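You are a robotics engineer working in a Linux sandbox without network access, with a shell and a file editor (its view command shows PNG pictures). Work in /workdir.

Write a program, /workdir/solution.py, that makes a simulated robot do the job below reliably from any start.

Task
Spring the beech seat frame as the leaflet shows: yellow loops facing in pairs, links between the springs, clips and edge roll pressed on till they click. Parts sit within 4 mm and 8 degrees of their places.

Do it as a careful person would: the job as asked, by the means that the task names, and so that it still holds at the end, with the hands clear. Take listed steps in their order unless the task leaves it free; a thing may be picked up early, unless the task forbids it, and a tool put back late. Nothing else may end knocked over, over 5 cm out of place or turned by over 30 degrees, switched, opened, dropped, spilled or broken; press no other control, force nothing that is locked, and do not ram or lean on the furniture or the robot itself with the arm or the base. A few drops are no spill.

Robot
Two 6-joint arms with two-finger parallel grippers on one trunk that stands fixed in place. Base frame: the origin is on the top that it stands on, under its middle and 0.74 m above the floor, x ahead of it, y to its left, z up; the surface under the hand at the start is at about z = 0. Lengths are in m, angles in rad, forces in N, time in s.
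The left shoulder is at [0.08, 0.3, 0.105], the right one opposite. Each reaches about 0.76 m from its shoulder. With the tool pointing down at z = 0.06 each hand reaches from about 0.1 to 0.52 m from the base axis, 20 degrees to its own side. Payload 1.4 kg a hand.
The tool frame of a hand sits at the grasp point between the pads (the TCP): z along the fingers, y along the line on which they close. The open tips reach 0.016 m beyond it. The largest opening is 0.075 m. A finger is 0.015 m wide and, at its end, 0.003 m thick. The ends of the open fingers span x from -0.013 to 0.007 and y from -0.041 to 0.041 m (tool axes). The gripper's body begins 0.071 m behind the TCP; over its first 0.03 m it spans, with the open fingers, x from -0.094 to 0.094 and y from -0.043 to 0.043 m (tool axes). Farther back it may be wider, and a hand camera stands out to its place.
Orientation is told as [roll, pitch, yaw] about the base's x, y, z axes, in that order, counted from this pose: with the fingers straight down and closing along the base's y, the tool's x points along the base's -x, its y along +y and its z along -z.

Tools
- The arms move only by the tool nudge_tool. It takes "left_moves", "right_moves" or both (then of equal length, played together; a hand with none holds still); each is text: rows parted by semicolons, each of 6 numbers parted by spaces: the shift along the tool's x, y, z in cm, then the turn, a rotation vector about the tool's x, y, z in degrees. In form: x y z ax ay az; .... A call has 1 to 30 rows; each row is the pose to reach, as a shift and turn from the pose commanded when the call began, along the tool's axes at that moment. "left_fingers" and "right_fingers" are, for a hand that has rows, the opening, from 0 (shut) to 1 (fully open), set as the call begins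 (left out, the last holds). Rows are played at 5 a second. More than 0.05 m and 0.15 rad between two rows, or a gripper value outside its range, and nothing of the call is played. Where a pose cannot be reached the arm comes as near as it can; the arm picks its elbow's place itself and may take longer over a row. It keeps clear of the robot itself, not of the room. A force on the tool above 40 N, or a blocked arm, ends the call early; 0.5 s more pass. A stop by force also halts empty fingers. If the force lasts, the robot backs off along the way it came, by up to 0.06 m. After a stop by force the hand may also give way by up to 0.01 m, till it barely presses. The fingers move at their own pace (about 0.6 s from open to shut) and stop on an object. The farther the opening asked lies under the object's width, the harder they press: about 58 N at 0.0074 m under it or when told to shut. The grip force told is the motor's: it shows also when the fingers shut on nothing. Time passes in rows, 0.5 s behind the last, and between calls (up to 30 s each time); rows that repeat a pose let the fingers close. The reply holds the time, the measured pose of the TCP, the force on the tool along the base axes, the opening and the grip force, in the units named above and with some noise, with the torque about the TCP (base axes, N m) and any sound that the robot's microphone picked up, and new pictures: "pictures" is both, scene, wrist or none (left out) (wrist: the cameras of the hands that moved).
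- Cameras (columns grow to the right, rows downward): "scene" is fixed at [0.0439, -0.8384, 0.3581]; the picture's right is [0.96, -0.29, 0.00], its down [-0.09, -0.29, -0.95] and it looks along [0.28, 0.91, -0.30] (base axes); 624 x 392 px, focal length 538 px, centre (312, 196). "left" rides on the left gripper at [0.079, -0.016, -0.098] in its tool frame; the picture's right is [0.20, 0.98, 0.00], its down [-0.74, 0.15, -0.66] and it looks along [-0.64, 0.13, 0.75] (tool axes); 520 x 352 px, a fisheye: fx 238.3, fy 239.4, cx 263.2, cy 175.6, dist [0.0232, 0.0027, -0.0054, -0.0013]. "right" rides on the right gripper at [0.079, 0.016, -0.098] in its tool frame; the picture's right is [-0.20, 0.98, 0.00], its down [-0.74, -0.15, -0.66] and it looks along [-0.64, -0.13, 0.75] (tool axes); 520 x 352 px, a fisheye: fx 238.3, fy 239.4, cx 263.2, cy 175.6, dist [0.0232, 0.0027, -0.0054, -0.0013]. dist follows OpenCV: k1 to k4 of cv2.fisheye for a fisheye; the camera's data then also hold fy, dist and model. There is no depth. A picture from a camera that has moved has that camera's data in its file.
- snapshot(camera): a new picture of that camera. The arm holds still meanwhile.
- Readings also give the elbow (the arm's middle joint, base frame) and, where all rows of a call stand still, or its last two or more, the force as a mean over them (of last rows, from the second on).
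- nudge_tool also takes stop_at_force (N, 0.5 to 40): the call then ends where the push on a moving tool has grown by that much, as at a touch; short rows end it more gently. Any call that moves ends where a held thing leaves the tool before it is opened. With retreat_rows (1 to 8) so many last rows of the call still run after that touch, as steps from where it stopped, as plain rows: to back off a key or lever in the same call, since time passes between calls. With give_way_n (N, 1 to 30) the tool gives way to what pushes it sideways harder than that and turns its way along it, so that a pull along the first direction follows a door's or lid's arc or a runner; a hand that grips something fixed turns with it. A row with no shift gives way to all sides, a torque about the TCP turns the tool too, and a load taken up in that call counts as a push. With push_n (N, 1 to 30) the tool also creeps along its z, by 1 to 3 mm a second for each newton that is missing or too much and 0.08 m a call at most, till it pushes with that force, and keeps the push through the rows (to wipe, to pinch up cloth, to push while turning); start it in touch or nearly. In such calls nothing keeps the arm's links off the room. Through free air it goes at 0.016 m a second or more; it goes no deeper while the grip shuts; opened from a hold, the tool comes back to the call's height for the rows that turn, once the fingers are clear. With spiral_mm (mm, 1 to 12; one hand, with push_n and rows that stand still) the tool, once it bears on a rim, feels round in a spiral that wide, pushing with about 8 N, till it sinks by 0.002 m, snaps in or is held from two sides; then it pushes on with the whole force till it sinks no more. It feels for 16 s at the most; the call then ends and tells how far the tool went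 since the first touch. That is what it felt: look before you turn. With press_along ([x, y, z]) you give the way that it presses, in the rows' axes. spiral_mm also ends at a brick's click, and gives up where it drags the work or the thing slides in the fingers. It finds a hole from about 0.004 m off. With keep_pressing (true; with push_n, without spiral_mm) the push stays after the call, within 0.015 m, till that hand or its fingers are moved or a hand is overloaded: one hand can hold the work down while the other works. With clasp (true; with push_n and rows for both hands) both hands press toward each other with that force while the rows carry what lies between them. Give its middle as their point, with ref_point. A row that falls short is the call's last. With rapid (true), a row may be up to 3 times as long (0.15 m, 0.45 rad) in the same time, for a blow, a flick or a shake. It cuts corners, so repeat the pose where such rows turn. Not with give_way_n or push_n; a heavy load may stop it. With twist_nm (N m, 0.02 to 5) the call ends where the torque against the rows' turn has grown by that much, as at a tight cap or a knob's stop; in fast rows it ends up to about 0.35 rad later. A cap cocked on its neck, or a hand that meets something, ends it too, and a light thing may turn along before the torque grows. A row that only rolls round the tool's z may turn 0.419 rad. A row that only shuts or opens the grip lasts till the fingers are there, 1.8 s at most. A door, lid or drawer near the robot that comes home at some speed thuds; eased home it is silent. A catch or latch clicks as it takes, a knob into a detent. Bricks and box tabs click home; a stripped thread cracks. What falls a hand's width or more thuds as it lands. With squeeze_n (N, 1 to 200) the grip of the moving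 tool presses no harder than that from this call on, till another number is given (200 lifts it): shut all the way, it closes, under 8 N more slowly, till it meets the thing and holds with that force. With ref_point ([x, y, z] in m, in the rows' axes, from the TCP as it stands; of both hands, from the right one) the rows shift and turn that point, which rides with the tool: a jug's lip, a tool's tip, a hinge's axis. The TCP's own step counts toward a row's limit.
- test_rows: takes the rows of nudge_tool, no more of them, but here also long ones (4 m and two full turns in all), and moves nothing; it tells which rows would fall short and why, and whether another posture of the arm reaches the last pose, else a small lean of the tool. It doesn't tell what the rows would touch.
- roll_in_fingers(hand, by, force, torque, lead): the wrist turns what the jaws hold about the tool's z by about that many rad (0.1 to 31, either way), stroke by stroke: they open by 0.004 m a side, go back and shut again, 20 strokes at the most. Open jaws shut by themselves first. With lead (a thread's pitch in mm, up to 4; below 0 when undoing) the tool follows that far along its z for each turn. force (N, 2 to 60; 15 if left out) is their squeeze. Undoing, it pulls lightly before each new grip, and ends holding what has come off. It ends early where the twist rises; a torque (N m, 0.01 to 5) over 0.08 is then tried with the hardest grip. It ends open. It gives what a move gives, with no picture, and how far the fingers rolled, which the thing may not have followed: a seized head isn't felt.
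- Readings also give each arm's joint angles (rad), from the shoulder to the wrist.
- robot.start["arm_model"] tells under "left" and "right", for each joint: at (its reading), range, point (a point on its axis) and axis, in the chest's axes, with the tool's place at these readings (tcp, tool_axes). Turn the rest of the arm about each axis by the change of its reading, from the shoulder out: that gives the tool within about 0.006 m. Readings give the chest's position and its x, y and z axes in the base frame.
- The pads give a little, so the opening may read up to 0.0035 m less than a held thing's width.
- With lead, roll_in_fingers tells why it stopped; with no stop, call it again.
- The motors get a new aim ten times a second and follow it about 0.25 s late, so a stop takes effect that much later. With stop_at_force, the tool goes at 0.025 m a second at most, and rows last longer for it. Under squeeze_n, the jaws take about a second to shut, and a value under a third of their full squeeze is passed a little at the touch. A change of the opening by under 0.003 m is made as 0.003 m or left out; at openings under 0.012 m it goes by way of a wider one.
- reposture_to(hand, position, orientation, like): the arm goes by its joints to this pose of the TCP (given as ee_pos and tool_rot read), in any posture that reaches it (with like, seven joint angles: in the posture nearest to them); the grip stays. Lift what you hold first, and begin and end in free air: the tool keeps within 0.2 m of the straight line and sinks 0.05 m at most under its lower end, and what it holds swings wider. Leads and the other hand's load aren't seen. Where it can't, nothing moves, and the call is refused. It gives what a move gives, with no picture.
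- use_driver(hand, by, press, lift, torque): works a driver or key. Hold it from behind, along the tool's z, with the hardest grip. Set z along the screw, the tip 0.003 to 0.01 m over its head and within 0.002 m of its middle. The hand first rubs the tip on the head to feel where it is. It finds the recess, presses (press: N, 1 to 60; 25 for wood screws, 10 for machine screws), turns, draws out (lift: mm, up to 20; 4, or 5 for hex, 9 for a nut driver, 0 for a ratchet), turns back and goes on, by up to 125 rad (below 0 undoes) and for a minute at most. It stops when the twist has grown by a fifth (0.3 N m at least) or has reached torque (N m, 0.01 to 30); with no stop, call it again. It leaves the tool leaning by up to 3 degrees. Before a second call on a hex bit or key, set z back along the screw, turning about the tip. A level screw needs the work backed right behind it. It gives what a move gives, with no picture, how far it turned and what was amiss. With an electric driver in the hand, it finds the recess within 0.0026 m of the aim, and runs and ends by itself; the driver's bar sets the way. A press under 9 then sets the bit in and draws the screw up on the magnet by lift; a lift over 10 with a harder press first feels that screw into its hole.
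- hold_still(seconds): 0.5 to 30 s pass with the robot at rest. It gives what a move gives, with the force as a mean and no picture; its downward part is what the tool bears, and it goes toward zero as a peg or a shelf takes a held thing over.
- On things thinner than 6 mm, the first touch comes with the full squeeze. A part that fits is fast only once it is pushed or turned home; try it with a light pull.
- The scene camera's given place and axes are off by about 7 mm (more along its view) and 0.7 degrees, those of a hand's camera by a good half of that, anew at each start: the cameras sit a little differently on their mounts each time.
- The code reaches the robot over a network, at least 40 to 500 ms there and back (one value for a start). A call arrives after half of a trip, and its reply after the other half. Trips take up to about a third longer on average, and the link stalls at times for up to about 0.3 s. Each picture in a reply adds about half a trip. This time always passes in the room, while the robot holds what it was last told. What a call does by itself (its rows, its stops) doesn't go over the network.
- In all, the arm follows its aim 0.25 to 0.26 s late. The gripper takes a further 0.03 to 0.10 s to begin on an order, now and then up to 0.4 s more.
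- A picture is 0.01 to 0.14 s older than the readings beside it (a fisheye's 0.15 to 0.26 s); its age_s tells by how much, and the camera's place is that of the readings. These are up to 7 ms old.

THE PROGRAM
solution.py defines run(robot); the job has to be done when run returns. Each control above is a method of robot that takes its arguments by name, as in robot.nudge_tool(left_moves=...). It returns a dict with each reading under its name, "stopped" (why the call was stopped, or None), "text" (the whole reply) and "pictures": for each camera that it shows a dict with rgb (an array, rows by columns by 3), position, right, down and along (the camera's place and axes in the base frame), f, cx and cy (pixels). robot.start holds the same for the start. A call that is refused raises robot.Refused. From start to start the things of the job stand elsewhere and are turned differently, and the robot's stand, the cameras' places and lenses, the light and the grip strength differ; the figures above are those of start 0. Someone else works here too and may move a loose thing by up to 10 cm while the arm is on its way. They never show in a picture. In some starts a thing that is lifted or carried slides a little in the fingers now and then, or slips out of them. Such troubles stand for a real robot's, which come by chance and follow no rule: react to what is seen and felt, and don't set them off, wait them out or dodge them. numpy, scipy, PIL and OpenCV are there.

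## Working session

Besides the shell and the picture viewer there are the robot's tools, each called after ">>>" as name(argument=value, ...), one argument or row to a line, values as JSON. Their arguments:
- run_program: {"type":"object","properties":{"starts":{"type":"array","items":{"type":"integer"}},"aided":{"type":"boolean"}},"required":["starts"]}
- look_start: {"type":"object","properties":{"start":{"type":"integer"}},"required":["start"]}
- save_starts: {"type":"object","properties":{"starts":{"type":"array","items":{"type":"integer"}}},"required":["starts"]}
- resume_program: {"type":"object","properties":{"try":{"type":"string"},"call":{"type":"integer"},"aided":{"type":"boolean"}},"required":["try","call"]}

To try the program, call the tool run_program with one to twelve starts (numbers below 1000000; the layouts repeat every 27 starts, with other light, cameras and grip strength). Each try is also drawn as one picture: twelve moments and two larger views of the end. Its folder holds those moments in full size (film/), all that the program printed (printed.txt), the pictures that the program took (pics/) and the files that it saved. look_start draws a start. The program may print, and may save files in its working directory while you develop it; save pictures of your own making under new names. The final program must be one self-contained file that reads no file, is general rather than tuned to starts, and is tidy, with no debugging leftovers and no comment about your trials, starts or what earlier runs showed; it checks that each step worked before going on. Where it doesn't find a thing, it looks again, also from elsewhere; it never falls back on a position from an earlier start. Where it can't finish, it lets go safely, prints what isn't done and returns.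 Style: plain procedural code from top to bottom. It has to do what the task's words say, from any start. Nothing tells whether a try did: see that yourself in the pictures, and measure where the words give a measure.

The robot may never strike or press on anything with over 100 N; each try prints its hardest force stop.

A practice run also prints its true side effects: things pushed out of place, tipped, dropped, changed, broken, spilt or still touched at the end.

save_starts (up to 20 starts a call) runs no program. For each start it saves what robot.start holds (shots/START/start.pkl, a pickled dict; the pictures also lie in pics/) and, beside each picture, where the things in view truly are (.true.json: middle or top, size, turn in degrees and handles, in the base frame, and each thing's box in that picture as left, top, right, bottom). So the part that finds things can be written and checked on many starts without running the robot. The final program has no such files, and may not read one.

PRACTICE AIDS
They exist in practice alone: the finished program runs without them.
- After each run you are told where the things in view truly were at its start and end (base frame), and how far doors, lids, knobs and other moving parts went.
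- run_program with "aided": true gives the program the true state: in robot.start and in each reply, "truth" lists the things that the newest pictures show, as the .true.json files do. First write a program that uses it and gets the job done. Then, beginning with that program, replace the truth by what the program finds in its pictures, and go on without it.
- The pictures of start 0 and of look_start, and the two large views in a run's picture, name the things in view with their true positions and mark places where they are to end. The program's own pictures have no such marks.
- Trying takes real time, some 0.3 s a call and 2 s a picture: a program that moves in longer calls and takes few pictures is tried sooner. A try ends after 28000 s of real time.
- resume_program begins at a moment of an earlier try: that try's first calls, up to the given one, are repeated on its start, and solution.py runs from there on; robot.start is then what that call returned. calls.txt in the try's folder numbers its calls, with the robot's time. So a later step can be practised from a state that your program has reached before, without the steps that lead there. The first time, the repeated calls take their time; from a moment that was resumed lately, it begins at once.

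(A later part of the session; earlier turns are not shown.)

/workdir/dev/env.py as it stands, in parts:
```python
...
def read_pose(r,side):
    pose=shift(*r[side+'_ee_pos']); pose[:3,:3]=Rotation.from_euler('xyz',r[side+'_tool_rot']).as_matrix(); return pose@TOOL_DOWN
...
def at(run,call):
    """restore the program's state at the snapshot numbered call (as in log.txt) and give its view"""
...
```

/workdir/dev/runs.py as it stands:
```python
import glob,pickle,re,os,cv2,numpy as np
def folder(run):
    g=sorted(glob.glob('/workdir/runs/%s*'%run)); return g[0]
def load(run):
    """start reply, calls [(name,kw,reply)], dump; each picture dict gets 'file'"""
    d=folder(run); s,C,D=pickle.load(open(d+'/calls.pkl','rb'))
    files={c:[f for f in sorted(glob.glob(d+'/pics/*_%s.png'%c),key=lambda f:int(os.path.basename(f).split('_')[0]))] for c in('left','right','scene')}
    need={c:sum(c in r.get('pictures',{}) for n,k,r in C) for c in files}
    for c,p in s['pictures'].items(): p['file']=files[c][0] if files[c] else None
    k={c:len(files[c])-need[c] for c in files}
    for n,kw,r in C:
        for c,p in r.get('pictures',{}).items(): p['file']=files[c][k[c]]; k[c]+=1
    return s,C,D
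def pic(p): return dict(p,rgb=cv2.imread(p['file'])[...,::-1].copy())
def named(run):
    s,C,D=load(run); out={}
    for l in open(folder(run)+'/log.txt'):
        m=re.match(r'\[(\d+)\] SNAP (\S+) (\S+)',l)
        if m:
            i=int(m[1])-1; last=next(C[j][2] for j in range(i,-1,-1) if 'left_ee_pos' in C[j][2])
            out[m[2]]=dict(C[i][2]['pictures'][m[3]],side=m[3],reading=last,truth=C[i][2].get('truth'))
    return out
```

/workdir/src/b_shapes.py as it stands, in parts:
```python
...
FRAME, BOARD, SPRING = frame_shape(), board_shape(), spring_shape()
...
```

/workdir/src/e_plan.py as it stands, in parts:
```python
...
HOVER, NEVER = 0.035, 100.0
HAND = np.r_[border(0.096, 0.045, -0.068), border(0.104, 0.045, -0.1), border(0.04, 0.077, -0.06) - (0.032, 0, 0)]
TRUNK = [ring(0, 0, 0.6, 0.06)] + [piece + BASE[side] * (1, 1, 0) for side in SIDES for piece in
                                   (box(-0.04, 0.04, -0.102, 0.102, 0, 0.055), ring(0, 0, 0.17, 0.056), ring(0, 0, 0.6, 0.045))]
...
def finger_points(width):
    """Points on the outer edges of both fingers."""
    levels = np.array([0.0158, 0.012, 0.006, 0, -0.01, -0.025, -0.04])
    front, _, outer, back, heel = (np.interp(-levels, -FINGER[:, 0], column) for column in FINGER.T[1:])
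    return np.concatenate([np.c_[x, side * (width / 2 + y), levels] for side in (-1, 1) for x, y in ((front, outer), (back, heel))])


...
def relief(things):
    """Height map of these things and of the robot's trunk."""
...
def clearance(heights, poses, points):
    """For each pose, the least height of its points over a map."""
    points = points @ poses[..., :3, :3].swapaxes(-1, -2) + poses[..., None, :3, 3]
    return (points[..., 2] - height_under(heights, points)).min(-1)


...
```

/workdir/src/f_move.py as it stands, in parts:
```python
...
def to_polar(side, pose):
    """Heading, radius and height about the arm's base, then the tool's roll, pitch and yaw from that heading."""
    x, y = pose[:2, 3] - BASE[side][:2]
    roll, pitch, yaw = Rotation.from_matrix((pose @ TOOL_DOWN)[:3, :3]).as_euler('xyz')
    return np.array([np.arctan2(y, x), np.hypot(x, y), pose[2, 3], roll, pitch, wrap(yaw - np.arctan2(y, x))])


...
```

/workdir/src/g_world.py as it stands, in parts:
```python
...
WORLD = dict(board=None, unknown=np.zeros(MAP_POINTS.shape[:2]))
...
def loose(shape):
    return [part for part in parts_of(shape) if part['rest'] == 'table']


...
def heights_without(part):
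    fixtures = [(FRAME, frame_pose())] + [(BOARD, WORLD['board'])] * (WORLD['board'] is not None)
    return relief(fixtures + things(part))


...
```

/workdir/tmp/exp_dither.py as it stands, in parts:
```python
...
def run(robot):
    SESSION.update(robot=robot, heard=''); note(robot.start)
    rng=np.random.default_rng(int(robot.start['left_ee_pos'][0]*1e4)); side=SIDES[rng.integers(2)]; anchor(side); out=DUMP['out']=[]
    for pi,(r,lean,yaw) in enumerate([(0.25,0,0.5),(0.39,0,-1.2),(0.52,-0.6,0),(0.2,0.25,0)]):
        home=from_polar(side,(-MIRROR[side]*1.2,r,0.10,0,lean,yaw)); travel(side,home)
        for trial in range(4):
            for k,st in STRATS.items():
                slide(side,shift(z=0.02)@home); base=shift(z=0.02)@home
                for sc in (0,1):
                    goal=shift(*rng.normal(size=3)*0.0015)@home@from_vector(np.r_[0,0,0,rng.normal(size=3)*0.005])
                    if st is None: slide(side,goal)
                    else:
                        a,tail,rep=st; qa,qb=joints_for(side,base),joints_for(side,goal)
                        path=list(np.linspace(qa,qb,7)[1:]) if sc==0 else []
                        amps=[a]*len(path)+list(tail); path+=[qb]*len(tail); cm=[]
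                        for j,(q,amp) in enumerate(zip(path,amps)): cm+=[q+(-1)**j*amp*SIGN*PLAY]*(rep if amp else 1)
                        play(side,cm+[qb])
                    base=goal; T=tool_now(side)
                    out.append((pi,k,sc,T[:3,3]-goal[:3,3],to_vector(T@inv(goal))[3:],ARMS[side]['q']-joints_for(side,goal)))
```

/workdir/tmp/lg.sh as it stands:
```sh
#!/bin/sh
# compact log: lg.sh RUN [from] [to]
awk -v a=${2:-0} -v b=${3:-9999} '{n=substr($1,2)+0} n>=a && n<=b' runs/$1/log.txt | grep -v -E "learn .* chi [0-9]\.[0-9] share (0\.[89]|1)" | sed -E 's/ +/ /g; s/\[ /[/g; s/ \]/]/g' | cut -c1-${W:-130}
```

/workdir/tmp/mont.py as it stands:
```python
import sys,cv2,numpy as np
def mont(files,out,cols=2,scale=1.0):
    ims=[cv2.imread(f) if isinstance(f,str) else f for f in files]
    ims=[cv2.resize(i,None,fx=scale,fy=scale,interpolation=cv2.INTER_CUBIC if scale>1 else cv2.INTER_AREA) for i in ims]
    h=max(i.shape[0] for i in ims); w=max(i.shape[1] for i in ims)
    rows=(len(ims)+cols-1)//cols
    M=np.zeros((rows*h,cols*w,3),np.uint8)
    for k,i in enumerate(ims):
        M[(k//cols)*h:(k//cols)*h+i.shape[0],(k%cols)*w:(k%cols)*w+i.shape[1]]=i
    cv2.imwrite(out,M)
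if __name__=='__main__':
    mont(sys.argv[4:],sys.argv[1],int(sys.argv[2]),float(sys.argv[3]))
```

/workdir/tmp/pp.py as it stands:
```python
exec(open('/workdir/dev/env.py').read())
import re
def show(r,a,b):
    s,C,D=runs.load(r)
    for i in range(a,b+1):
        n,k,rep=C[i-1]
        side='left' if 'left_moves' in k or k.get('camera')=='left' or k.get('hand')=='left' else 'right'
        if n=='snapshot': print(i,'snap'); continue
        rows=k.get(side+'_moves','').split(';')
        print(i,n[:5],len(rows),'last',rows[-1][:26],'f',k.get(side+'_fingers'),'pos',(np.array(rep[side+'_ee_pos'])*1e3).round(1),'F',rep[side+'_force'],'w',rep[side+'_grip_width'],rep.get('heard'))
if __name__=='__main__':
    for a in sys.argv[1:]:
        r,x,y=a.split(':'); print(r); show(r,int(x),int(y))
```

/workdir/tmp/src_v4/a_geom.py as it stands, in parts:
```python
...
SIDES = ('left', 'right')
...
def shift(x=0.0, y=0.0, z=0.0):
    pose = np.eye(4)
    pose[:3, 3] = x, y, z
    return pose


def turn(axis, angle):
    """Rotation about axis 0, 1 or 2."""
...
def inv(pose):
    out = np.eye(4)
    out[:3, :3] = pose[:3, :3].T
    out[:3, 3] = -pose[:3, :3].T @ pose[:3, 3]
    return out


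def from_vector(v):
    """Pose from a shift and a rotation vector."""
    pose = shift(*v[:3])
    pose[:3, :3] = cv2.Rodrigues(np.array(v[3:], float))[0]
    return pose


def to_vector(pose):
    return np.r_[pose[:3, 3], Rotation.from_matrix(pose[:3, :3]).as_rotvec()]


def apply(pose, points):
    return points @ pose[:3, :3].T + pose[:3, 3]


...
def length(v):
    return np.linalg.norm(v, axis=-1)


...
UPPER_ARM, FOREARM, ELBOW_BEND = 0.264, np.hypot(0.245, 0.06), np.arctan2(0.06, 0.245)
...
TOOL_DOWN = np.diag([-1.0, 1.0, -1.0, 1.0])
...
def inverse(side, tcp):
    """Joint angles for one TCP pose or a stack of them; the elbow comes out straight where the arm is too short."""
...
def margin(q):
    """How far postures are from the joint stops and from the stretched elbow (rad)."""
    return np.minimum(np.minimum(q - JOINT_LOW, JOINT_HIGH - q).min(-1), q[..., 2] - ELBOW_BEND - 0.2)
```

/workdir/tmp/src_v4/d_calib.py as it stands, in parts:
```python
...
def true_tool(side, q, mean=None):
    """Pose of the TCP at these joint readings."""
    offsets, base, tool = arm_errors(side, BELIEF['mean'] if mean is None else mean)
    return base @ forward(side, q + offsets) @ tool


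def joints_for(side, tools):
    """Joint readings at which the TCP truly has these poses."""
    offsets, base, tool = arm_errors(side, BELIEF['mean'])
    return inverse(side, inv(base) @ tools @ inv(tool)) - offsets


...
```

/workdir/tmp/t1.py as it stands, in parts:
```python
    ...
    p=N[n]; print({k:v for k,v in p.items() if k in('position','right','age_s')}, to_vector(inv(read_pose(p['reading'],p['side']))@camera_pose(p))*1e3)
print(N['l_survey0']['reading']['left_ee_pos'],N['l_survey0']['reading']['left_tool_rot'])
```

View /workdir/tmp/m.png

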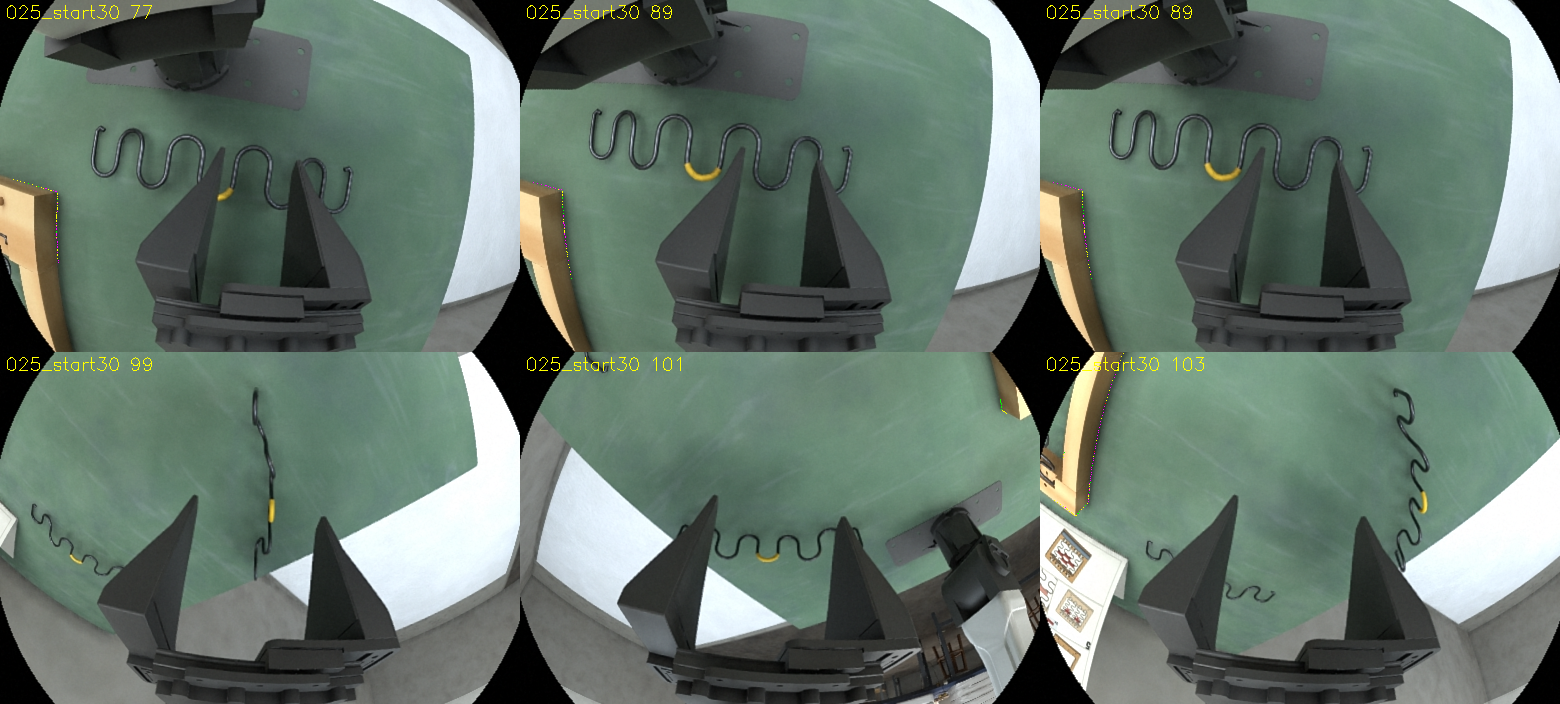

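```bash
cd /workdir && cat tmp/p4.py; cat > tmp/q3.py <<'EOF'
exec(open('/workdir/dev/env.py').read())
log=lambda *a:None
v=at('025_start30',75)
p=[p for p in loose(SPRING) if p['pose'][0,3]<0.2][0]; X=p['pose']; print(to_vector(X))
H=heights_without(p); own=relief([(SPRING,shift(0.4))])
pieces=TRUNK
for y in (0,0.0245,-0.0245):
  for dx in (0,0.004):
    for skew in (0,-0.2,0.2):
      out=[]
      for lean in np.radians(np.arange(-55,-20,5)):
        tool=shift(dx,y)@turn(1,-lean)@TOOL_DOWN@shift(0.001,0,-0.009)
        tool[2,3]+=0.010-apply(tool,finger_points(0.0285))[:,2].min()
        T=X@turn(2,skew)@tool
        q=joints_for('left',T); q2=joints_for('left',shift(z=HOVER)@T)
        out.append('%d: own %3.0f rm %4.0f m %.2f/%.2f'%(np.degrees(lean),1e3*clearance(own,shift(0.4)@tool,finger_points(0.0425+0.004)),1e3*clearance(H,T,HAND),margin(q),margin(q2)))
      if skew==0 or y==0: print(y,dx,skew,' | '.join(out))
EOF
python3 tmp/q3.py
```

```text
exec(open('/workdir/dev/env.py').read())
def end(path):
    s,C,D=pickle.load(open(path+'/calls.pkl','rb')); B,A,P,b=D['end']
    BELIEF.update(B); WORLD.update(board=b,unknown=D['unknown']); PARTS[:]=[dict(p,shape=SH[p['shape']]) for p in P]
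    for h in SIDES: ARMS[h].update(A[h])
def why(part,pose):
    H=heights_without(part)
    for g in grasps_of(part['shape']):
        T=pose@g['tool']; m=[min(margin(joints_for(s,T)),margin(joints_for(s,shift(z=HOVER)@T))+.03) for s in SIDES]
        if max(m)>0: print('  w %.3f lean %3.0f'%(g['width'],np.degrees(np.arcsin(-g['tool'][2,0]))),'margin',np.array(m),'hand %.4f fing %.4f'%(clearance(H,T,HAND),clearance(H,T,finger_points(opening_for(g['width'])))))
if __name__=='__main__':
  end('/tmp/fake/7'); p=[p for p in parts_of(SPRING) if where(p)[0,3]>.55][0]; why(p,where(p))
  end('/tmp/fake/20'); 
  for p in parts_of(SPRING): print(to_vector(p['pose'])*1e3)
  p=min(parts_of(CLIP),key=lambda p:length(where(p)[:2,3]-(.213,-.054))); print('seat'); why(p,frame_pose()@STEPS[2][1][1])
[ 0.14  0.34  0.    0.    0.   -0.01]
0 0 0 -55: own  10 rm  -12 m 0.19/0.06 | -50: own  10 rm   -5 m 0.24/0.11 | -45: own  10 rm    4 m 0.28/0.14 | -40: own  10 rm  -32 m 0.32/0.17 | -35: own  10 rm -464 m 0.35/0.19 | -29: own  10 rm -468 m 0.38/0.22 | -25: own  10 rm -479 m 0.41/0.24
0 0 -0.2 -55: own  10 rm  -12 m 0.21/0.08 | -50: own  10 rm   -5 m 0.26/0.12 | -45: own  10 rm    4 m 0.30/0.15 | -40: own  10 rm  -32 m 0.33/0.18 | -35: own  10 rm -464 m 0.36/0.20 | -29: own  10 rm -476 m 0.39/0.22 | -25: own  10 rm -479 m 0.41/0.25
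0 0 0.2 -55: own  10 rm  -12 m 0.18/0.05 | -50: own  10 rm   -5 m 0.23/0.10 | -45: own  10 rm    4 m 0.27/0.13 | -40: own  10 rm   15 m 0.31/0.16 | -35: own  10 rm  -34 m 0.34/0.19 | -29: own  10 rm -468 m 0.37/0.21 | -25: own  10 rm -472 m 0.40/0.24
0 0.004 0 -55: own  10 rm  -12 m 0.19/0.06 | -50: own  10 rm   -5 m 0.24/0.10 | -45: own  10 rm    4 m 0.28/0.13 | -40: own  10 rm   15 m 0.31/0.16 | -35: own  10 rm  -34 m 0.34/0.19 | -29: own  10 rm -468 m 0.38/0.22 | -25: own  10 rm -479 m 0.41/0.24
0 0.004 -0.2 -55: own  10 rm  -12 m 0.20/0.07 | -50: own  10 rm   -5 m 0.25/0.11 | -45: own  10 rm    4 m 0.29/0.15 | -40: own  10 rm  -32 m 0.33/0.17 | -35: own  10 rm -464 m 0.36/0.20 | -29: own  10 rm -476 m 0.39/0.22 | -25: own  10 rm -479 m 0.41/0.25
0 0.004 0.2 -55: own  10 rm  -12 m 0.17/0.05 | -50: own  10 rm   -5 m 0.22/0.09 | -45: own  10 rm    4 m 0.27/0.13 | -40: own  10 rm   15 m 0.30/0.16 | -35: own  10 rm  -34 m 0.34/0.18 | -29: own  10 rm -468 m 0.37/0.21 | -25: own  10 rm -472 m 0.40/0.24
0.0245 0 0 -55: own  -8 rm  -12 m 0.19/0.06 | -50: own -10 rm   -5 m 0.24/0.11 | -45: own -10 rm    4 m 0.28/0.14 | -40: own  -8 rm   15 m 0.32/0.17 | -35: own  -6 rm  -34 m 0.35/0.20 | -29: own  -7 rm -468 m 0.38/0.23 | -25: own  -6 rm -479 m 0.42/0.25
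0.0245 0.004 0 -55: own  -8 rm  -12 m 0.18/0.05 | -50: own -10 rm   -5 m 0.23/0.10 | -45: own -10 rm    4 m 0.28/0.14 | -40: own  -9 rm   15 m 0.31/0.17 | -35: own  -8 rm  -34 m 0.35/0.20 | -29: own  -7 rm -468 m 0.38/0.23 | -25: own  -6 rm -479 m 0.41/0.25
-0.0245 0 0 -55: own  -8 rm  -12 m 0.20/0.06 | -50: own -10 rm   -5 m 0.24/0.10 | -45: own -10 rm    4 m 0.28/0.14 | -40: own  -8 rm  -32 m 0.31/0.16 | -35: own  -6 rm -464 m 0.35/0.19 | -29: own  -4 rm -468 m 0.37/0.21 | -25: own  -2 rm -472 m 0.40/0.24
-0.0245 0.004 0 -55: own  -8 rm  -12 m 0.19/0.06 | -50: own -10 rm   -5 m 0.24/0.10 | -45: own -10 rm    4 m 0.28/0.13 | -40: own  -9 rm   15 m 0.31/0.16 | -35: own  -8 rm  -34 m 0.34/0.19 | -29: own  -7 rm -468 m 0.37/0.21 | -25: own  -6 rm -472 m 0.40/0.24
```

```bash
cd /workdir && W=150 tmp/lg.sh 025_start40 425 480 | grep -v "learn.*chi [0-9]\.\|stops so far: 1'\] None" ; python3 tmp/pp.py 025_start40:436:448
```

```text
[426] relocate 0.87 71 [0.1 -1.6 -0.2 -5.1 -15.2 -4.]
[426] FIND frame
[432] relocate 0.71 24 [-1. 0.3 -0. 3.3 5.3 -5.]
[432] relocate 0.74 31 [-0.4 0. 0.2 -1.5 -5.6 -2.1]
[432] relocate 0.86 60 [-0.2 -0.6 0.1 14. 4.1 -7.2]
[432] relocate 0.81 47 [-0.2 0.3 -0.3 2.2 -0.2 -4.3]
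[436] sure edge roll [0.354 -0.079 -2.973] 5 0.88 0.99
[436] ===== edge roll left cost 0.5 True width 0.025 lean 15 at [-0. 0.] [0.354 -0.079 0.169] [0. -0.146] 
[440] track edge roll 0.89 196 1
[442] GRIP edge roll left off [0.4 0.7 0.8 -3.7 4.3 1.1] width 0.0248
[444] TEXT ['stopped in row 4 (left hand): the held thing left the tool; the commanded pose is now the measured one'] stopped in row 4 (left hand): th
[444] PLACING FAILED
[444] LOST edge roll [0.3565 -0.0811 0.0983] 0.0
[446] SEARCH edge roll [0.3565 -0.0811]
[449] swing 3
[452] found edge roll [0.36 -0.085 0.171] 0.86
[452] sure edge roll [0.36 -0.085 0.171] 0 0.86 0.99
[454] sure edge roll [0.36 -0.084 -2.97] 0 0.85 0.99
[454] ===== edge roll left cost 0.7 True width 0.025 lean 15 at [-0. 0.] [0.36 -0.084 0.172] [0. -0.146] 
[458] track edge roll 0.84 183 2
[460] GRIP edge roll left off [0.5 1.2 1.5 -6.4 4. 0.2] width 0.0248
[464] held (0.91, 138, [-1.2, -0.4, -0.8, 4.3, 5.3, -3.0])
[464] ALIGN depth -21.5 [0.4 -1.3 33.5 -5.8 3.1 -0.5] [0. 0.]
[466] held (0.87, 132, [-1.2, -0.4, -0.9, 5.0, 6.5, -1.9])
[466] ALIGN depth 7.7 [-0.7 0.7 4.3 -1.6 -1. -1.7] [0. 0.]
[468] TEXT ['heard: snap'] None
[468] PRESS 22 [1.6, -1.89, 20.45] z 52.7
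[469] EASED [-0.9, -0.5, -1.0] z 54.4
[471] FIND frame
[475] relocate 0.72 26 [-0. -0.2 0.1 2.9 0.9 -4.8]
[475] relocate 0.74 32 [-0.1 -0. 0.1 0.7 -2.4 -0.1]
[475] relocate 0.88 63 [-0.2 0.2 -0.2 10.1 0.2 -1.2]
[475] relocate 0.88 53 [-0.1 0.2 -0.1 4.6 0.1 0.3]
025_start40
436 snap
437 nudge 28 last  26.3821 22.2065 -1.1548 - f None pos [ 177.6 -473.7  160. ] F [1.3, -2.0, 1.0] w 0.0748 None
438 nudge 17 last  27.9159 -31.5686 4.1141 3 f 0.52 pos [269.8  71.7 129.1] F [0.9, -0.1, 0.6] w 0.0388 None
439 nudge 17 last  -2.1206 -15.6743 7.6041 0 f 0.52 pos [334.5 -79.5  55. ] F [3.4, -5.4, 1.4] w 0.0388 None
440 snap
441 nudge 16 last  0.7553 0.0536 3.3331 -0.1 f None pos [335.2 -79.2  23.5] F [1.3, -2.8, 0.9] w 0.0388 None
442 nudge 5 last  0.0000 0.0000 0.0000 0.00 f 0.0 pos [335.1 -78.8  23.4] F [0.7, 0.0, 0.5] w 0.0248 None
443 nudge 6 last  -0.8516 0.0367 -3.4709 0. f None pos [335.2 -77.6  55.9] F [-4.9, 6.2, -3.4] w 0.0248 None
444 nudge 16 last  3.8913 18.5717 -7.7817 14 f None pos [337.5 -79.6 121.3] F [-0.9, 0.1, -1.0] w 0.0 None
445 nudge 5 last  0.0000 0.0000 0.0000 0.00 f 0.45333333333333337 pos [337.6 -79.5 121.4] F [-1.5, 1.5, -1.9] w 0.034 None
446 nudge 6 last  -3.5022 -4.5585 -3.4534 1 f None pos [ 367.  -118.6  173.1] F [-5.2, 4.9, -2.1] w 0.034 None
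447 nudge 2 last  -0.1094 0.2536 -1.0640 1. f None pos [ 363.6 -114.4  164.5] F [4.0, -5.7, 3.3] w 0.034 None
448 repos 1 last  f None pos [ 363.8 -114.2  162.1] F [4.5, -8.1, 4.5] w 0.034 None
```

```bash
cd /workdir && W=150 tmp/lg.sh 025_start35 368 440 ; echo; W=150 tmp/lg.sh 025_start39 380 430; echo;  W=190 tmp/lg.sh 025_start47 138 160
```

```text
[369] relocate 0.84 37 [0.9 0.1 -0.2 1.9 -0.4 6.3]
[369] relocate 0.82 23 [-0.1 -0.1 -0.4 0. -1.9 0.4]
[369] relocate 0.89 64 [1.2 -0.8 0.6 11.5 3.7 6.]
[369] relocate 0.9 55 [1.2 0.1 -0.2 7.3 -1.1 6.]
[373] sure edge roll [0.388 -0.203 0.017] 3 0.9 0.99
[373] ===== edge roll right cost 0.0 True width 0.025 lean -0 at [-0. 0.] [0.388 -0.203 0.017] [0. -0.146] 
[375] track edge roll 0.98 212 2
[377] GRIP edge roll right off [-0.2 1. 1.1 -2. 3.1 -0.4] width 0.0251
[380] held (0.96, 118, [-0.0, 0.3, -0.8, -7.3, 16.0, 6.9])
[380] ALIGN depth -20.6 [-2.4 -2. 32.6 7. 19.3 -11.1] [0. 0.]
[382] held (0.89, 109, [0.0, 0.3, 0.1, -0.2, -3.5, 5.6])
[382] ALIGN depth 8.9 [0.4 -0.4 3.1 -6.8 -18.5 0.9] [0. 0.]
[384] PRESS 22 [-0.33, 1.02, 21.29] z 53.1
[385] TEXT ['heard: snap'] None
[385] PRESS 29 [-0.68, -1.68, 25.75] z 51.6
[386] EASED [0.5, 1.0, 2.4] z 54.0
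[388] FIND frame
[393] learn left chi 1.6 share 0.63 227
[393] relocate 0.81 35 [0. 0.5 0.4 1. -0.9 2.4]
[393] relocate 0.79 23 [0.3 -1.1 0.1 3.7 1.1 3.]
[393] REOPENED link [0.062 0.]
[393] relocate 0.9 64 [0.1 0.7 0.5 4.8 -2.6 2.]
[393] REOPENED link [0. -0.0245]
[393] relocate 0.87 54 [-0.1 0.7 0.3 3.2 -1.5 2.1]
[393] DRAW FRAME 100.08461594994075 left 0.06346196245556428 [-0.04 0.]
[395] learn left chi 21.6 share 0.88 259
[395] relocate 0.68 300 [-0.3 0.9 -1.5 9.2 -3. -2.]
[397] GRIP frame left off [0.4 0.2 1. -0.4 5.3 0.4] width 0.0278
[400] FIND frame
[404] learn left chi 0.5 share 0.64 230
[404] ===== link right cost 0.2 True width 0.018 lean 10 at [-0. 0.] [0.322 -0.018 1.72] [0.062 0.] 
[408] relocate 0.94 81 [0.6 1.3 0.6 -1.7 -0.3 -16.4]
[410] GRIP link right off [0. 0.4 0.5 -4.5 4.2 -0.2] width 0.017
[413] held (0.79, 41, [-1.1, -0.1, -0.5, -0.8, -3.0, -1.2])
[413] ALIGN depth -15.4 [-0.1 -1.2 24.2 2.4 3.7 0.] [0. 0.]
[415] held (0.88, 46, [-1.1, -0.2, -0.5, -1.0, -2.4, -1.5])
[415] ALIGN depth 8.5 [-0.2 -1. 0.3 -0.1 0.2 6.1] [0. 0.]
[419] relocate 0.84 74 [-1.5 -0.3 -1.4 7.5 5.9 3.1]
[419] ===== link left cost 0.0 True width 0.018 lean 5 at [-0. 0.] [0.286 0.038 -1.407] [0. -0.0245] 
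[425] relocate 0.91 82 [0.3 0.2 -0.5 -8.9 3.8 1.9]
[427] GRIP link left off [1. 0.3 0.5 1.6 3.9 0.3] width 0.0169
[430] held (0.89, 50, [0.6, 0.1, -0.1, 0.3, -5.8, 0.8])
[430] ALIGN depth -14.9 [0.6 0.1 23.7 3.1 -5. -2.4] [0. 0.]
[432] held (0.89, 50, [0.4, 0.1, 0.1, 0.2, 2.4, -1.4])
[432] ALIGN depth 8.6 [1.3 -0. 0.2 7.2 5.5 4.1] [0. 0.]
[436] relocate 0.92 83 [0.2 -0.5 -0.2 -10.3 14. -4.3]

[383] no frame 0.61 305
[385] learn left chi 1.6 share 0.77 371
[385] relocate 0.96 44 [-0.2 0.4 -0.5 -2.7 3.6 -2.1]
[385] relocate 0.73 44 [-0.5 -0.4 -0.4 -3.3 -2.2 2.6]
[385] relocate 0.96 69 [0.7 -0.2 0.2 -3.9 3.3 -4.1]
[385] relocate 0.93 53 [-0.4 0.6 -1.3 2.5 9.4 -9.4]
[386] swing tight [5.1 20.8 2.4 4. 19.1 1.8 2.8 14.5 1.8]
[389] sure edge roll [0.326 -0.034 -0.] 2 0.89 1.0
[389] ===== edge roll right cost 0.4 True width 0.025 lean 15 at [-0. 0.] [0.326 -0.034 -0.] [0. -0.146] 
[391] track edge roll 0.99 205 1
[393] GRIP edge roll right off [0.6 -0.2 -0.4 3.7 0.9 -5.2] width 0.025
[394] swing 7
[397] held (0.96, 139, [0.1, 0.1, 0.2, -0.2, -1.2, -4.0])
[397] ALIGN depth -17.4 [-3.4 2.5 29.4 4.4 7. 5.9] [0. 0.]
[399] held (0.9, 131, [-0.4, 0.4, -0.3, -2.7, 5.0, -0.2])
[399] ALIGN depth 7.6 [0.1 0.2 4.4 1.6 4.8 1.5] [0. 0.]
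[401] TEXT ['heard: snap'] None
[401] PRESS 22 [0.57, 2.33, 20.61] z 49.5
[402] EASED [-3.0, -12.2, -3.3] z 53.8
[404] FIND frame
[404] swing tight [6.9 19.7 9.8 5.8 18.2 8.7 3.2 14.2 8.]
[410] no frame 0.53 215
[412] relocate 0.96 44 [0.2 -0.3 0.2 0.4 2.1 -0.9]
[412] relocate 0.85 51 [-0.6 -0.2 -0.2 -8.1 -0.6 11.2]
[412] REOPENED link [0. 0.0245]
[412] relocate 0.91 67 [0.2 0.1 -0. 4.1 -5.9 4.2]
[412] relocate 0.93 50 [0.4 -0.2 -0.1 4.1 1.7 -3.2]
[412] ===== link left cost 0.0 True width 0.018 lean -0 at [0. -0.] [0.341 0.19 1.767] [0. 0.0245] 
[414] relocate 0.97 89 [0.2 0.3 0.3 1.2 0.1 -9.6]
[416] GRIP link left off [-0.4 -0.1 -0.1 2.2 3.7 3.8] width 0.0169
[419] held (0.98, 52, [0.2, -0.0, -0.1, 1.7, 4.3, 1.1])
[419] ALIGN depth -14.6 [0.7 0.5 23.4 1.4 -3. -4.2] [0. 0.]
[421] held (0.98, 50, [0.1, 0.1, -0.1, 0.9, 1.9, -0.4])
[421] ALIGN depth 7.0 [0.3 -0.5 1.8 -7.5 7.2 2.5] [0. 0.]
[425] relocate 0.97 74 [0.5 0.3 -0.9 -6.7 1.8 -6.9]

[138] ===== clip right cost 0.4 True width 0.016 lean 15 at [0. -0.] [0.243 -0.179 -2.822] [0.031 0.1103] 
[142] track board 0.71 440 2
[142] relocate 0.96 50 [-0.3 -0. 0.1 -0.1 -3.2 -0.6]
[144] GRIP clip right off [-0.9 -0.4 -0.4 0.7 0.6 3.4] width 0.0149
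[147] held (0.97, 31, [0.6, 0.1, -0.0, -0.4, -1.1, 0.3])
[147] ALIGN depth -31.2 [-0.3 1.7 45.2 1.5 -5.5 -2.4] [0. 0.]
[149] held (0.59, 19, [0.4, 0.3, 0.2, -0.0, 0.9, 0.9]) (0.71, 22, [-0.8, 0.2, 2.3, 0.9, -31.6, 2.3])
[149] ALIGN depth -0.4 [-2.2 -3.1 14.4 7.9 7.7 1.5] [0. 0.]
[151] held (0.96, 25, [0.5, 0.1, -0.0, -0.3, -4.5, 0.4])
[151] ALIGN depth 6.1 [0.1 -0.3 7.9 1.1 6.4 1.] [2. -1.1]
[153] TEXT ['heard: snap'] None
[153] PRESS 22 [-0.58, -1.68, 19.89] z 48.6
[154] EASED [-0.6, -1.0, 1.1] z 51.8
[156] ===== clip left cost 0.4 True width 0.016 lean -10 at [0. -0.] [0.177 -0.154 -2.827] [0.093 -0.1103] 
[156] swing tight [9.3 23.9 7.7 8.4 22.7 5.5 7.8 18.7 5.5]
[160] swing 2
```

```bash
cd /workdir && W=260 tmp/lg.sh 025_start47 156 170; python3 tmp/pp.py 025_start47:157:168; W=150 tmp/lg.sh 025_start22 148 160;  python3 tmp/pp.py 025_start22:151:158; grep -h EASED runs/025_*/log.txt | sed 's/[][,]//g' | awk '{printf "%s/%s/%s ",$3,$4,$5}'
```

```text
[156] ===== clip left cost 0.4 True width 0.016 lean -10 at [0. -0.] [0.177 -0.154 -2.827] [0.093 -0.1103] 
[156] swing tight [9.3 23.9 7.7 8.4 22.7 5.5 7.8 18.7 5.5]
[160] swing 2
[162] TEXT ['stops so far: 1, the hardest at 40 N', 'stopped in row 5 (left hand): the force on the tool passed its limit at 40 N (the readings are from after the stop); the commanded pose is now the measured one'] stopped in row 5 (left hand): the force on th
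[162] GRIP FAILED
[162] ===== clip left cost 0.5 True width 0.016 lean -10 at [-0. 0.] [0.23 -0.136 -2.827] [0.093 -0.1103] 
[162] swing 2
[163] TEXT ['stops so far: 1, the hardest at 40 N'] None
[164] TEXT ['stops so far: 1, the hardest at 40 N'] None
[165] TEXT ['stops so far: 1, the hardest at 40 N'] None
[166] TEXT ['stops so far: 1, the hardest at 40 N'] None
[167] track board 0.75 416 4
[167] relocate 0.83 43 [-0.2 -0.1 -0.1 0.7 -0.2 -0.1]
[168] TEXT ['stops so far: 1, the hardest at 40 N'] None
[169] TEXT ['stops so far: 1, the hardest at 40 N'] None
[169] GRIP clip left off [0.4 0.5 -1.6 -2.8 -1.2 -2.6] width 0.0151
[170] TEXT ['stops so far: 1, the hardest at 40 N'] None
[170] swing 2
025_start47
157 nudge 6 last  -3.6140 -0.7983 -10.1693  f None pos [323.   93.5 187.1] F [3.5, 5.1, 1.6] w 0.0248 None
158 repos 1 last  f None pos [323.   93.9 186.5] F [1.7, 2.7, 2.3] w 0.0248 None
159 nudge 17 last  31.6067 9.2601 -13.9460 1 f None pos [ 262.9 -258.2  182. ] F [-2.0, 1.0, -1.5] w 0.0248 None
160 nudge 17 last  19.4859 -14.1420 -0.9302  f None pos [ 187.1 -486.1  163.7] F [1.0, -1.3, 1.6] w 0.0248 None
161 nudge 23 last  18.6197 -48.5303 0.3605 1 f 0.4 pos [578.8  72.2 188.4] F [-13.9, 4.7, -10.9] w 0.03 None
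162 nudge 22 last  43.4542 -4.1860 3.9745 -8 f 0.4 pos [503.7 -67.7 147.2] F [12.3, -5.2, 3.3] w 0.03 None
163 nudge 2 last  -0.0685 -0.2233 -0.3841 0 f None pos [491.7 -57.4 152. ] F [-24.5, 15.8, -15.5] w 0.03 None
164 repos 1 last  f None pos [492.1 -57.8 149. ] F [-8.6, 5.7, -2.8] w 0.03 None
165 nudge 22 last  20.3449 4.5638 -2.9345 3. f 0.4 pos [ 310.6 -145.3  125.9] F [4.9, -8.4, 0.1] w 0.03 None
166 nudge 21 last  -5.5300 -6.5121 5.2950 -2 f 0.4 pos [ 218.5 -166.2   89.3] F [1.6, -6.4, 1.3] w 0.03 None
167 snap
168 nudge 16 last  -0.8095 -0.4030 3.3142 -0 f None pos [ 213.8 -167.2   51.7] F [-0.7, 3.8, -2.1] w 0.03 None
[148] held (0.95, 52, [0.3, 0.0, 0.3, -0.6, 8.3, 1.0])
[148] ALIGN depth -27.3 [-0.4 -2.1 41.3 12.6 2.3 -2.3] [0. 0.]
[150] held (0.8, 45, [0.4, -0.0, 0.1, -0.4, 3.1, 0.7])
[150] ALIGN depth 0.5 [2.5 -0.8 13.4 -5. -10. 8.1] [0. 0.]
[152] held (0.93, 41, [0.5, 0.1, 0.1, -1.1, 1.2, 1.3])
[152] ALIGN depth 6.7 [0.7 -1.3 7.3 0.8 -6. 0.6] [-1.4 0.6]
[154] TEXT ['heard: snap'] None
[154] PRESS 22 [0.2, -0.33, 20.17] z 49.0
[155] TEXT ['heard: pop'] None
[155] EASED [4.3, -0.4, 1.7] z 52.8
[156] TEXT ['heard: snap'] None
[157] ===== clip right cost 1.3 True width 0.032 lean 20 at [-0. -0.] [0.223 -0.251 0.192] [-0.031 -0.1103] 
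025_start22
151 nudge 16 last  -0.0306 -0.1012 0.0262 -0 f None pos [490.4 203.2  59.6] F [-5.2, 0.9, -1.8] w 0.0308 None
152 snap
153 nudge 11 last  0.1786 0.1001 0.5812 0.05 f None pos [490.3 203.8  54.1] F [-1.9, -0.1, -0.5] w 0.0308 None
154 nudge 8 last  1.9634 -3.2680 5.9700 10. f None pos [489.2 204.   48.9] F [0.2, -0.5, 20.0] w 0.031 snap
155 nudge 3 last  -1.7708 1.8772 -5.8398 -9 f None pos [489.  202.1  52.7] F [4.3, -0.4, 1.7] w 0.031 pop
156 nudge 5 last  0.0000 0.0000 0.0000 0.00 f 0.5466666666666667 pos [488.9 202.5  52.4] F [0.3, -0.4, 1.4] w 0.041 snap
157 nudge 7 last  -1.1998 0.1011 -3.9790 -0 f None pos [490.5 202.3  87.4] F [-4.1, 1.4, -1.2] w 0.041 None
158 nudge 3 last  -1.1220 1.8514 -3.6531 -3 f None pos [507.8 197.8 132.9] F [1.4, 0.3, 1.2] w 0.041 None
-8.8/1.1/-1.1 -6.3/3.2/0.3 0.9/-1.1/1.0 -4.8/-4.8/0.9 -3.8/0.4/-1.2 5.5/12.3/5.9 -1.6/-2.6/1.2 1.7/1.3/3.4 -2.0/-4.2/1.1 -4.8/2.4/1.0 1.1/-0.8/1.8 4.3/-0.4/1.7 -3.5/-6.8/-1.5 -2.2/-3.2/1.9 -0.1/1.2/2.9 1.2/2.2/2.2 -2.4/-4.3/0.5 -3.7/-7.5/-3.5 0.3/1.6/2.1 -1.0/-2.3/2.7 -2.7/-0.8/-1.0 -3.2/-4.4/-2.2 -0.7/-12.0/-1.8 -3.0/-1.4/0.4 0.0/-1.3/-0.5 1.2/2.2/2.7 -1.3/-0.9/2.6 1.8/0.9/2.5 -0.4/-0.6/3.6 -1.3/-0.2/2.4 -4.8/1.6/-0.4 -6.4/-1.2/-1.4 -0.5/1.3/0.2 -1.0/-0.6/2.0 -2.7/0.3/-1.0 -3.1/-5.7/-1.9 -4.0/-0.5/1.0 1.5/-0.3/0.7 0.4/-1.1/-1.4 -1.2/1.1/0.7 -2.6/0.6/-0.1 -1.0/-0.5/-0.2 1.6/-1.3/3.1 -4.4/1.4/-1.1 2.9/2.7/2.4 -1.4/2.8/2.0 3.4/2.4/3.6 0.9/1.1/0.8 3.1/4.1/2.0 -0.9/-3.3/1.3 1.8/2.3/2.9 0.5/1.0/2.4 -6.3/-11.3/-0.2 -4.8/-5.8/-1.1 3.3/7.3/4.0 8.3/4.7/3.3 -0.1/-0.8/-0.4 0.4/2.1/2.4 1.0/-0.2/-0.4 -0.3/-1.7/0.9 1.5/1.4/1.1 2.2/-3.0/1.2 -2.0/-5.3/-0.2 3.1/-2.5/2.7 -0.3/-0.9/1.7 -1.2/0.3/1.4 -1.4/0.0/1.9 2.8/-0.2/2.7 -2.5/-1.3/0.8 -3.0/-12.2/-3.3 -10.8/1.9/-3.2 0.9/-0.8/1.4 -2.6/-0.7/2.7 -2.5/-1.4/0.2 1.3/-1.3/2.6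 -4.7/-5.9/-2.2 -5.9/-10.5/-3.0 -2.0/-0.5/-0.1 -0.9/-0.5/-1.0 1.6/-1.0/2.8 3.6/0.7/1.4 5.4/4.1/3.7 0.1/-0.8/1.9 -3.0/-0.7/1.9 -0.7/-1.1/1.1 -0.5/0.1/2.8 -0.4/0.2/2.2 4.6/-5.0/4.7 3.1/2.3/2.0 -0.6/-1.0/1.1 0.7/-1.1/2.1 5.3/-0.2/3.9 -3.4/-1.2/1.2 -3.7/3.2/1.8 -1.0/-0.3/2.3 -0.9/0.8/1.3 1.4/0.7/3.9 
```

```bash
cd /workdir && cat > tmp/q4.py <<'EOF'
exec(open('/workdir/dev/env.py').read())
def path(r,calls,side):
    s,C,D=runs.load(r); v=at(r,calls[0])
    for i in calls:
        n,k,rep=C[i-1]
        prev=[c[2] for c in C[:i-1] if side+'_ee_pos' in c[2]][-1]
        c0=read_pose(prev,side)
        rows=np.array([x.split() for x in k[side+'_moves'].split(';')],float)/np.repeat([100,180/np.pi],3)
        for x in rows[::2]:
            q=inverse(side,c0@from_vector(x)); T=true_tool(side,q)
            print(i,(T[:3,3]*1e3).round(0),'polar',to_polar(side,T).round(2),'q',q.round(2),'unk %.2f'%clearance(WORLD['unknown'],T,HAND))
path('025_start47',[161,162],'left')
# free-air force readings against elbow bend
A=[]
for r in sorted(os.listdir('runs')):
    if r[:3] in('024','025'):
        s,C,D=runs.load(r)
        for n,k,rep in C:
            for h in SIDES:
                if h+'_moves' in k and h+'_ee_pos' in rep and rep[h+'_ee_pos'][2]>0.09:
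                    A.append((inverse(h,read_pose(rep,h))[2]-ELBOW_BEND,length(np.array(rep[h+'_force']))))
A=np.array(A)
for lo,hi in((0,.15),(.15,.25),(.25,.35),(.35,.45),(.45,.6),(.6,1),(1,3)):
    m=(A[:,0]>lo)&(A[:,0]<=hi); print(lo,hi,m.sum(),A[m,1].max(initial=0).round(1))
EOF
python3 tmp/q4.py
```

```text
161 [180. 486. 161.] polar [ 1.    0.22  0.16  0.   -0.01 -0.01] q [-1.03 -0.02  1.69  1.35  1.54 -0.03] unk 0.22
161 [218. 546. 162.] polar [ 1.    0.29  0.16  0.   -0.01 -0.01] q [-1.02  0.25  1.38  1.38  1.54 -0.02] unk 0.22
161 [260. 611. 161.] polar [ 1.    0.37  0.16  0.   -0.03 -0.01] q [-1.02  0.59  0.9   1.5   1.54 -0.02] unk 0.22
161 [300. 674. 159.] polar [ 1.    0.44  0.16  0.01 -0.22 -0.01] q [-1.01  0.84  0.47  1.5   1.54 -0.01] unk 0.20
161 [360. 624. 155.] polar [ 0.82  0.44  0.16 -0.01 -0.19  0.11] q [-0.85  0.82  0.52  1.5   1.54  0.1 ] unk 0.20
161 [408. 563. 152.] polar [ 0.65  0.44  0.15 -0.03 -0.16  0.24] q [-0.68  0.8   0.57  1.5   1.53  0.21] unk 0.20
161 [459. 503. 149.] polar [ 0.47  0.45  0.15 -0.06 -0.16  0.36] q [-0.52  0.83  0.53  1.49  1.52  0.33] unk 0.18
161 [497. 432. 146.] polar [ 0.29  0.46  0.15 -0.09 -0.16  0.49] q [-0.35  0.85  0.5   1.49  1.51  0.44] unk 0.13
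161 [502. 351. 143.] polar [ 0.11  0.45  0.14 -0.09 -0.1   0.61] q [-0.18  0.81  0.59  1.49  1.5   0.55] unk 0.12
161 [508. 272. 140.] polar [-0.06  0.45  0.14 -0.11 -0.07  0.74] q [-0.01  0.81  0.59  1.49  1.48  0.67] unk 0.12
161 [515. 189. 138.] polar [-0.24  0.47  0.14 -0.15 -0.07  0.86] q [0.15 0.86 0.51 1.48 1.47 0.78] unk 0.13
161 [486. 111. 135.] polar [-0.42  0.47  0.14 -0.15 -0.02  0.98] q [0.32 0.84 0.55 1.48 1.45 0.9 ] unk 0.18
162 [548.  50. 161.] polar [-0.47  0.55  0.16 -0.43 -0.25  1.04] q [0.4  0.85 0.5  1.16 1.47 0.94] unk 0.18
162 [511. -26. 154.] polar [-0.63  0.56  0.15 -0.44 -0.24  1.12] q [0.57 0.89 0.45 1.17 1.51 1.03] unk 0.17
162 [448. -82. 134.] polar [-0.78  0.54  0.13 -0.37 -0.2   1.2 ] q [0.73 0.84 0.61 1.14 1.55 1.12] unk 0.16
162 [ 385. -136.  114.] polar [-0.93  0.54  0.11 -0.34 -0.18  1.28] q [0.89 0.83 0.68 1.11 1.58 1.22] unk 0.14
162 [ 333. -170.   96.] polar [-1.04  0.54  0.1  -0.32 -0.16  1.35] q [1.01 0.84 0.74 1.07 1.6  1.29] unk 0.13
162 [ 273. -182.   72.] polar [-1.15  0.53  0.07 -0.25 -0.14  1.42] q [1.13 0.81 0.87 1.05 1.62 1.37] unk 0.11
162 [ 281. -185.   49.] polar [-1.14  0.53  0.05 -0.21 -0.14  1.41] q [1.12 0.89 0.81 1.06 1.63 1.37] unk 0.09
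162 [ 291. -189.   17.] polar [-1.13  0.54  0.02 -0.19 -0.15  1.41] q [1.11 0.96 0.8  1.03 1.64 1.38] unk 0.06
162 [ 290. -189.   20.] polar [-1.13  0.54  0.02 -0.2  -0.14  1.41] q [1.11 0.95 0.81 1.02 1.63 1.37] unk 0.06
162 [ 290. -189.   21.] polar [-1.13  0.54  0.02 -0.2  -0.14  1.41] q [1.11 0.94 0.82 1.01 1.63 1.37] unk 0.06
162 [ 290. -188.   23.] polar [-1.13  0.54  0.02 -0.21 -0.14  1.4 ] q [1.11 0.93 0.83 1.01 1.63 1.37] unk 0.07
0 0.15 2 7.4
0.15 0.25 19 18.3
0.25 0.35 93 33.0
0.35 0.45 59 14.7
0.45 0.6 142 14.8
0.6 1 404 14.8
1 3 1659 10.0
```

```bash
cd /workdir && python3 - <<'EOF'
exec(open('/workdir/dev/env.py').read())
s,C,D=runs.load('025_start47')
for i in range(158,167):
    n,k,rep=C[i-1]
    print(i,n,[x for x in k],rep.get('time'),rep.get('left_joint angles'),rep.get('left_ee_pos'),rep.get('left_tool_rot'))
k=C[160][1]; rows=np.array([x.split() for x in k['left_moves'].split(';')],float); print(rows[-4:])
c0=read_pose(C[159][2],'left'); T=c0@from_vector(rows[-1]/np.repeat([100,180/np.pi],3)); print(T[:3,3],inverse('left',T))
print(C[160][2]['text'])
EOF
```

```text
158 reposture_to ['hand', 'position', 'like', 'orientation'] 436.4 [-1.035, -0.019, 0.0, 1.689, 1.354, 1.541, -0.031] [0.1904, 0.5123, 0.1606] [-0.026, -0.119, 1.004]
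159 nudge_tool ['right_moves'] 440.6 [-1.035, -0.019, 0.0, 1.689, 1.354, 1.541, -0.031] [0.1903, 0.5123, 0.1606] [-0.026, -0.119, 1.004]
160 nudge_tool ['right_moves'] 444.9 [-1.035, -0.019, 0.0, 1.689, 1.354, 1.541, -0.031] [0.1903, 0.5122, 0.1606] [-0.026, -0.119, 1.004]
161 nudge_tool ['left_fingers', 'left_moves'] 450.4 [0.319, 0.859, 0.0, 0.476, 1.159, 1.456, 0.901] [0.5788, 0.0722, 0.1884] [-0.588, -0.307, 0.637]
162 nudge_tool ['left_fingers', 'left_moves'] 452.1 [0.585, 0.915, 0.0, 0.536, 1.124, 1.429, 1.086] [0.5037, -0.0677, 0.1472] [-0.566, -0.145, 0.503]
163 nudge_tool ['left_moves'] 454.7 [0.581, 0.873, 0.0, 0.574, 1.171, 1.429, 1.086] [0.4917, -0.0574, 0.152] [-0.527, -0.125, 0.501]
164 reposture_to ['hand', 'position', 'like', 'orientation'] 456.3 [0.581, 0.887, 0.0, 0.559, 1.18, 1.429, 1.087] [0.4921, -0.0578, 0.149] [-0.522, -0.122, 0.501]
165 nudge_tool ['left_fingers', 'left_moves'] 461.5 [1.066, 0.864, 0.0, 0.588, 1.316, 1.449, -0.599] [0.3106, -0.1453, 0.1259] [0.119, -0.372, -1.712]
166 nudge_tool ['left_fingers', 'left_moves'] 466.8 [1.379, 0.829, 0.0, 0.833, 1.353, 1.712, -1.436] [0.2185, -0.1662, 0.0893] [0.147, 0.122, -2.798]
[[  6.6  -43.62   1.67  13.9    2.59  19.57]
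 [  9.93 -46.8    1.23  16.77   2.52  21.07]
 [ 14.23 -47.89   0.81  16.78   4.56  22.6 ]
 [ 18.62 -48.53   0.36  16.51   6.63  24.14]]
[0.5  0.09 0.15] [0.32 0.84 0.55 1.48 1.45 0.9 ]
time: 450.4
left_ee_pos: [0.5788, 0.0722, 0.1884]
left_tool_rot: [-0.588, -0.307, 0.637]
left_force: [-13.9, 4.7, -10.9]
left_torque: [-0.63, -2.08, -0.04]
left_grip_width: 0.03
left_grip_force: 0.1
left_joint angles: [0.319, 0.859, 0.0, 0.476, 1.159, 1.456, 0.901]
left_elbow: [0.269, 0.2311, 0.2771]
right_ee_pos: [0.1869, -0.4861, 0.1635]
right_tool_rot: [0.007, 0.002, -1.019]
right_force: [1.1, -1.0, 1.3]
right_torque: [0.08, -0.02, 0.03]
right_grip_width: 0.0248
right_grip_force: 0.0
right_joint angles: [-0.984, 0.0, 0.0, 1.674, 1.47, 1.564, 0.035]
right_elbow: [0.0708, -0.317, 0.369]
left joints allow a turn about the tool's z of: [0.0, -1.047]
chest position: [-0.0001, 0.0002, 0.105]
chest axes: [[1.0, 0.0, 0.0], [0.0, 1.0, 0.0], [0.0, 0.0, 1.0]]
```

```bash
cd /workdir && grep -h "leant" runs/02[345]*/log.txt | cut -c1-330 | head -5; python3 - <<'EOF'
exec(open('/workdir/dev/env.py').read())
s,C,D=runs.load('025_start47')
k=C[160][1]; rows=np.array([x.split() for x in k['left_moves'].split(';')],float)/np.repeat([100,180/np.pi],3)
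c0=read_pose(C[159][2],'left'); A=read_pose(C[160][2],'left')
print(to_vector(inv(c0@from_vector(rows[-1]))@A))
print(to_vector(inv(c0)@A@inv(from_vector(rows[-1]))))
for x in rows: print(inverse('left',c0@from_vector(x)))
for i in range(160,100,-1):
    n,k,rep=C[i-1]
    if 'left_moves' in k or k.get('hand')=='left': print(i,n,rep.get('left_joint angles'),[l for l in rep['text'].split('\n') if not l.startswith(('time','left_','right_','chest','left j','right j'))]); 
    if i<125: break
EOF
```

```text
[-0.06 -0.07 -0.02  0.3  -0.25  0.04]
[-0.01 -0.1   0.12  0.37 -0.1  -0.05]
[-1.03 -0.02  1.69  1.35  1.54 -0.03]
[-1.03  0.11  1.55  1.35  1.54 -0.03]
[-1.02  0.25  1.38  1.38  1.54 -0.02]
[-1.02  0.41  1.18  1.43  1.54 -0.02]
[-1.02  0.59  0.9   1.5   1.54 -0.02]
[-1.02  0.71  0.69  1.5   1.54 -0.02]
[-1.01  0.84  0.47  1.5   1.54 -0.01]
[-0.93  0.8   0.55  1.5   1.54  0.04]
[-0.85  0.82  0.52  1.5   1.54  0.1 ]
[-0.76  0.84  0.48  1.5   1.54  0.16]
[-0.68  0.8   0.57  1.5   1.53  0.21]
[-0.6   0.82  0.55  1.5   1.53  0.27]
[-0.52  0.83  0.53  1.49  1.52  0.33]
[-0.43  0.84  0.51  1.49  1.52  0.38]
[-0.35  0.85  0.5   1.49  1.51  0.44]
[-0.27  0.8   0.59  1.49  1.51  0.5 ]
[-0.18  0.81  0.59  1.49  1.5   0.55]
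[-0.1   0.81  0.59  1.49  1.49  0.61]
[-0.01  0.81  0.59  1.49  1.48  0.67]
[0.07 0.81 0.6  1.49 1.48 0.72]
[0.15 0.86 0.51 1.48 1.47 0.78]
[0.24 0.85 0.53 1.48 1.46 0.84]
[0.32 0.84 0.55 1.48 1.45 0.9 ]
```

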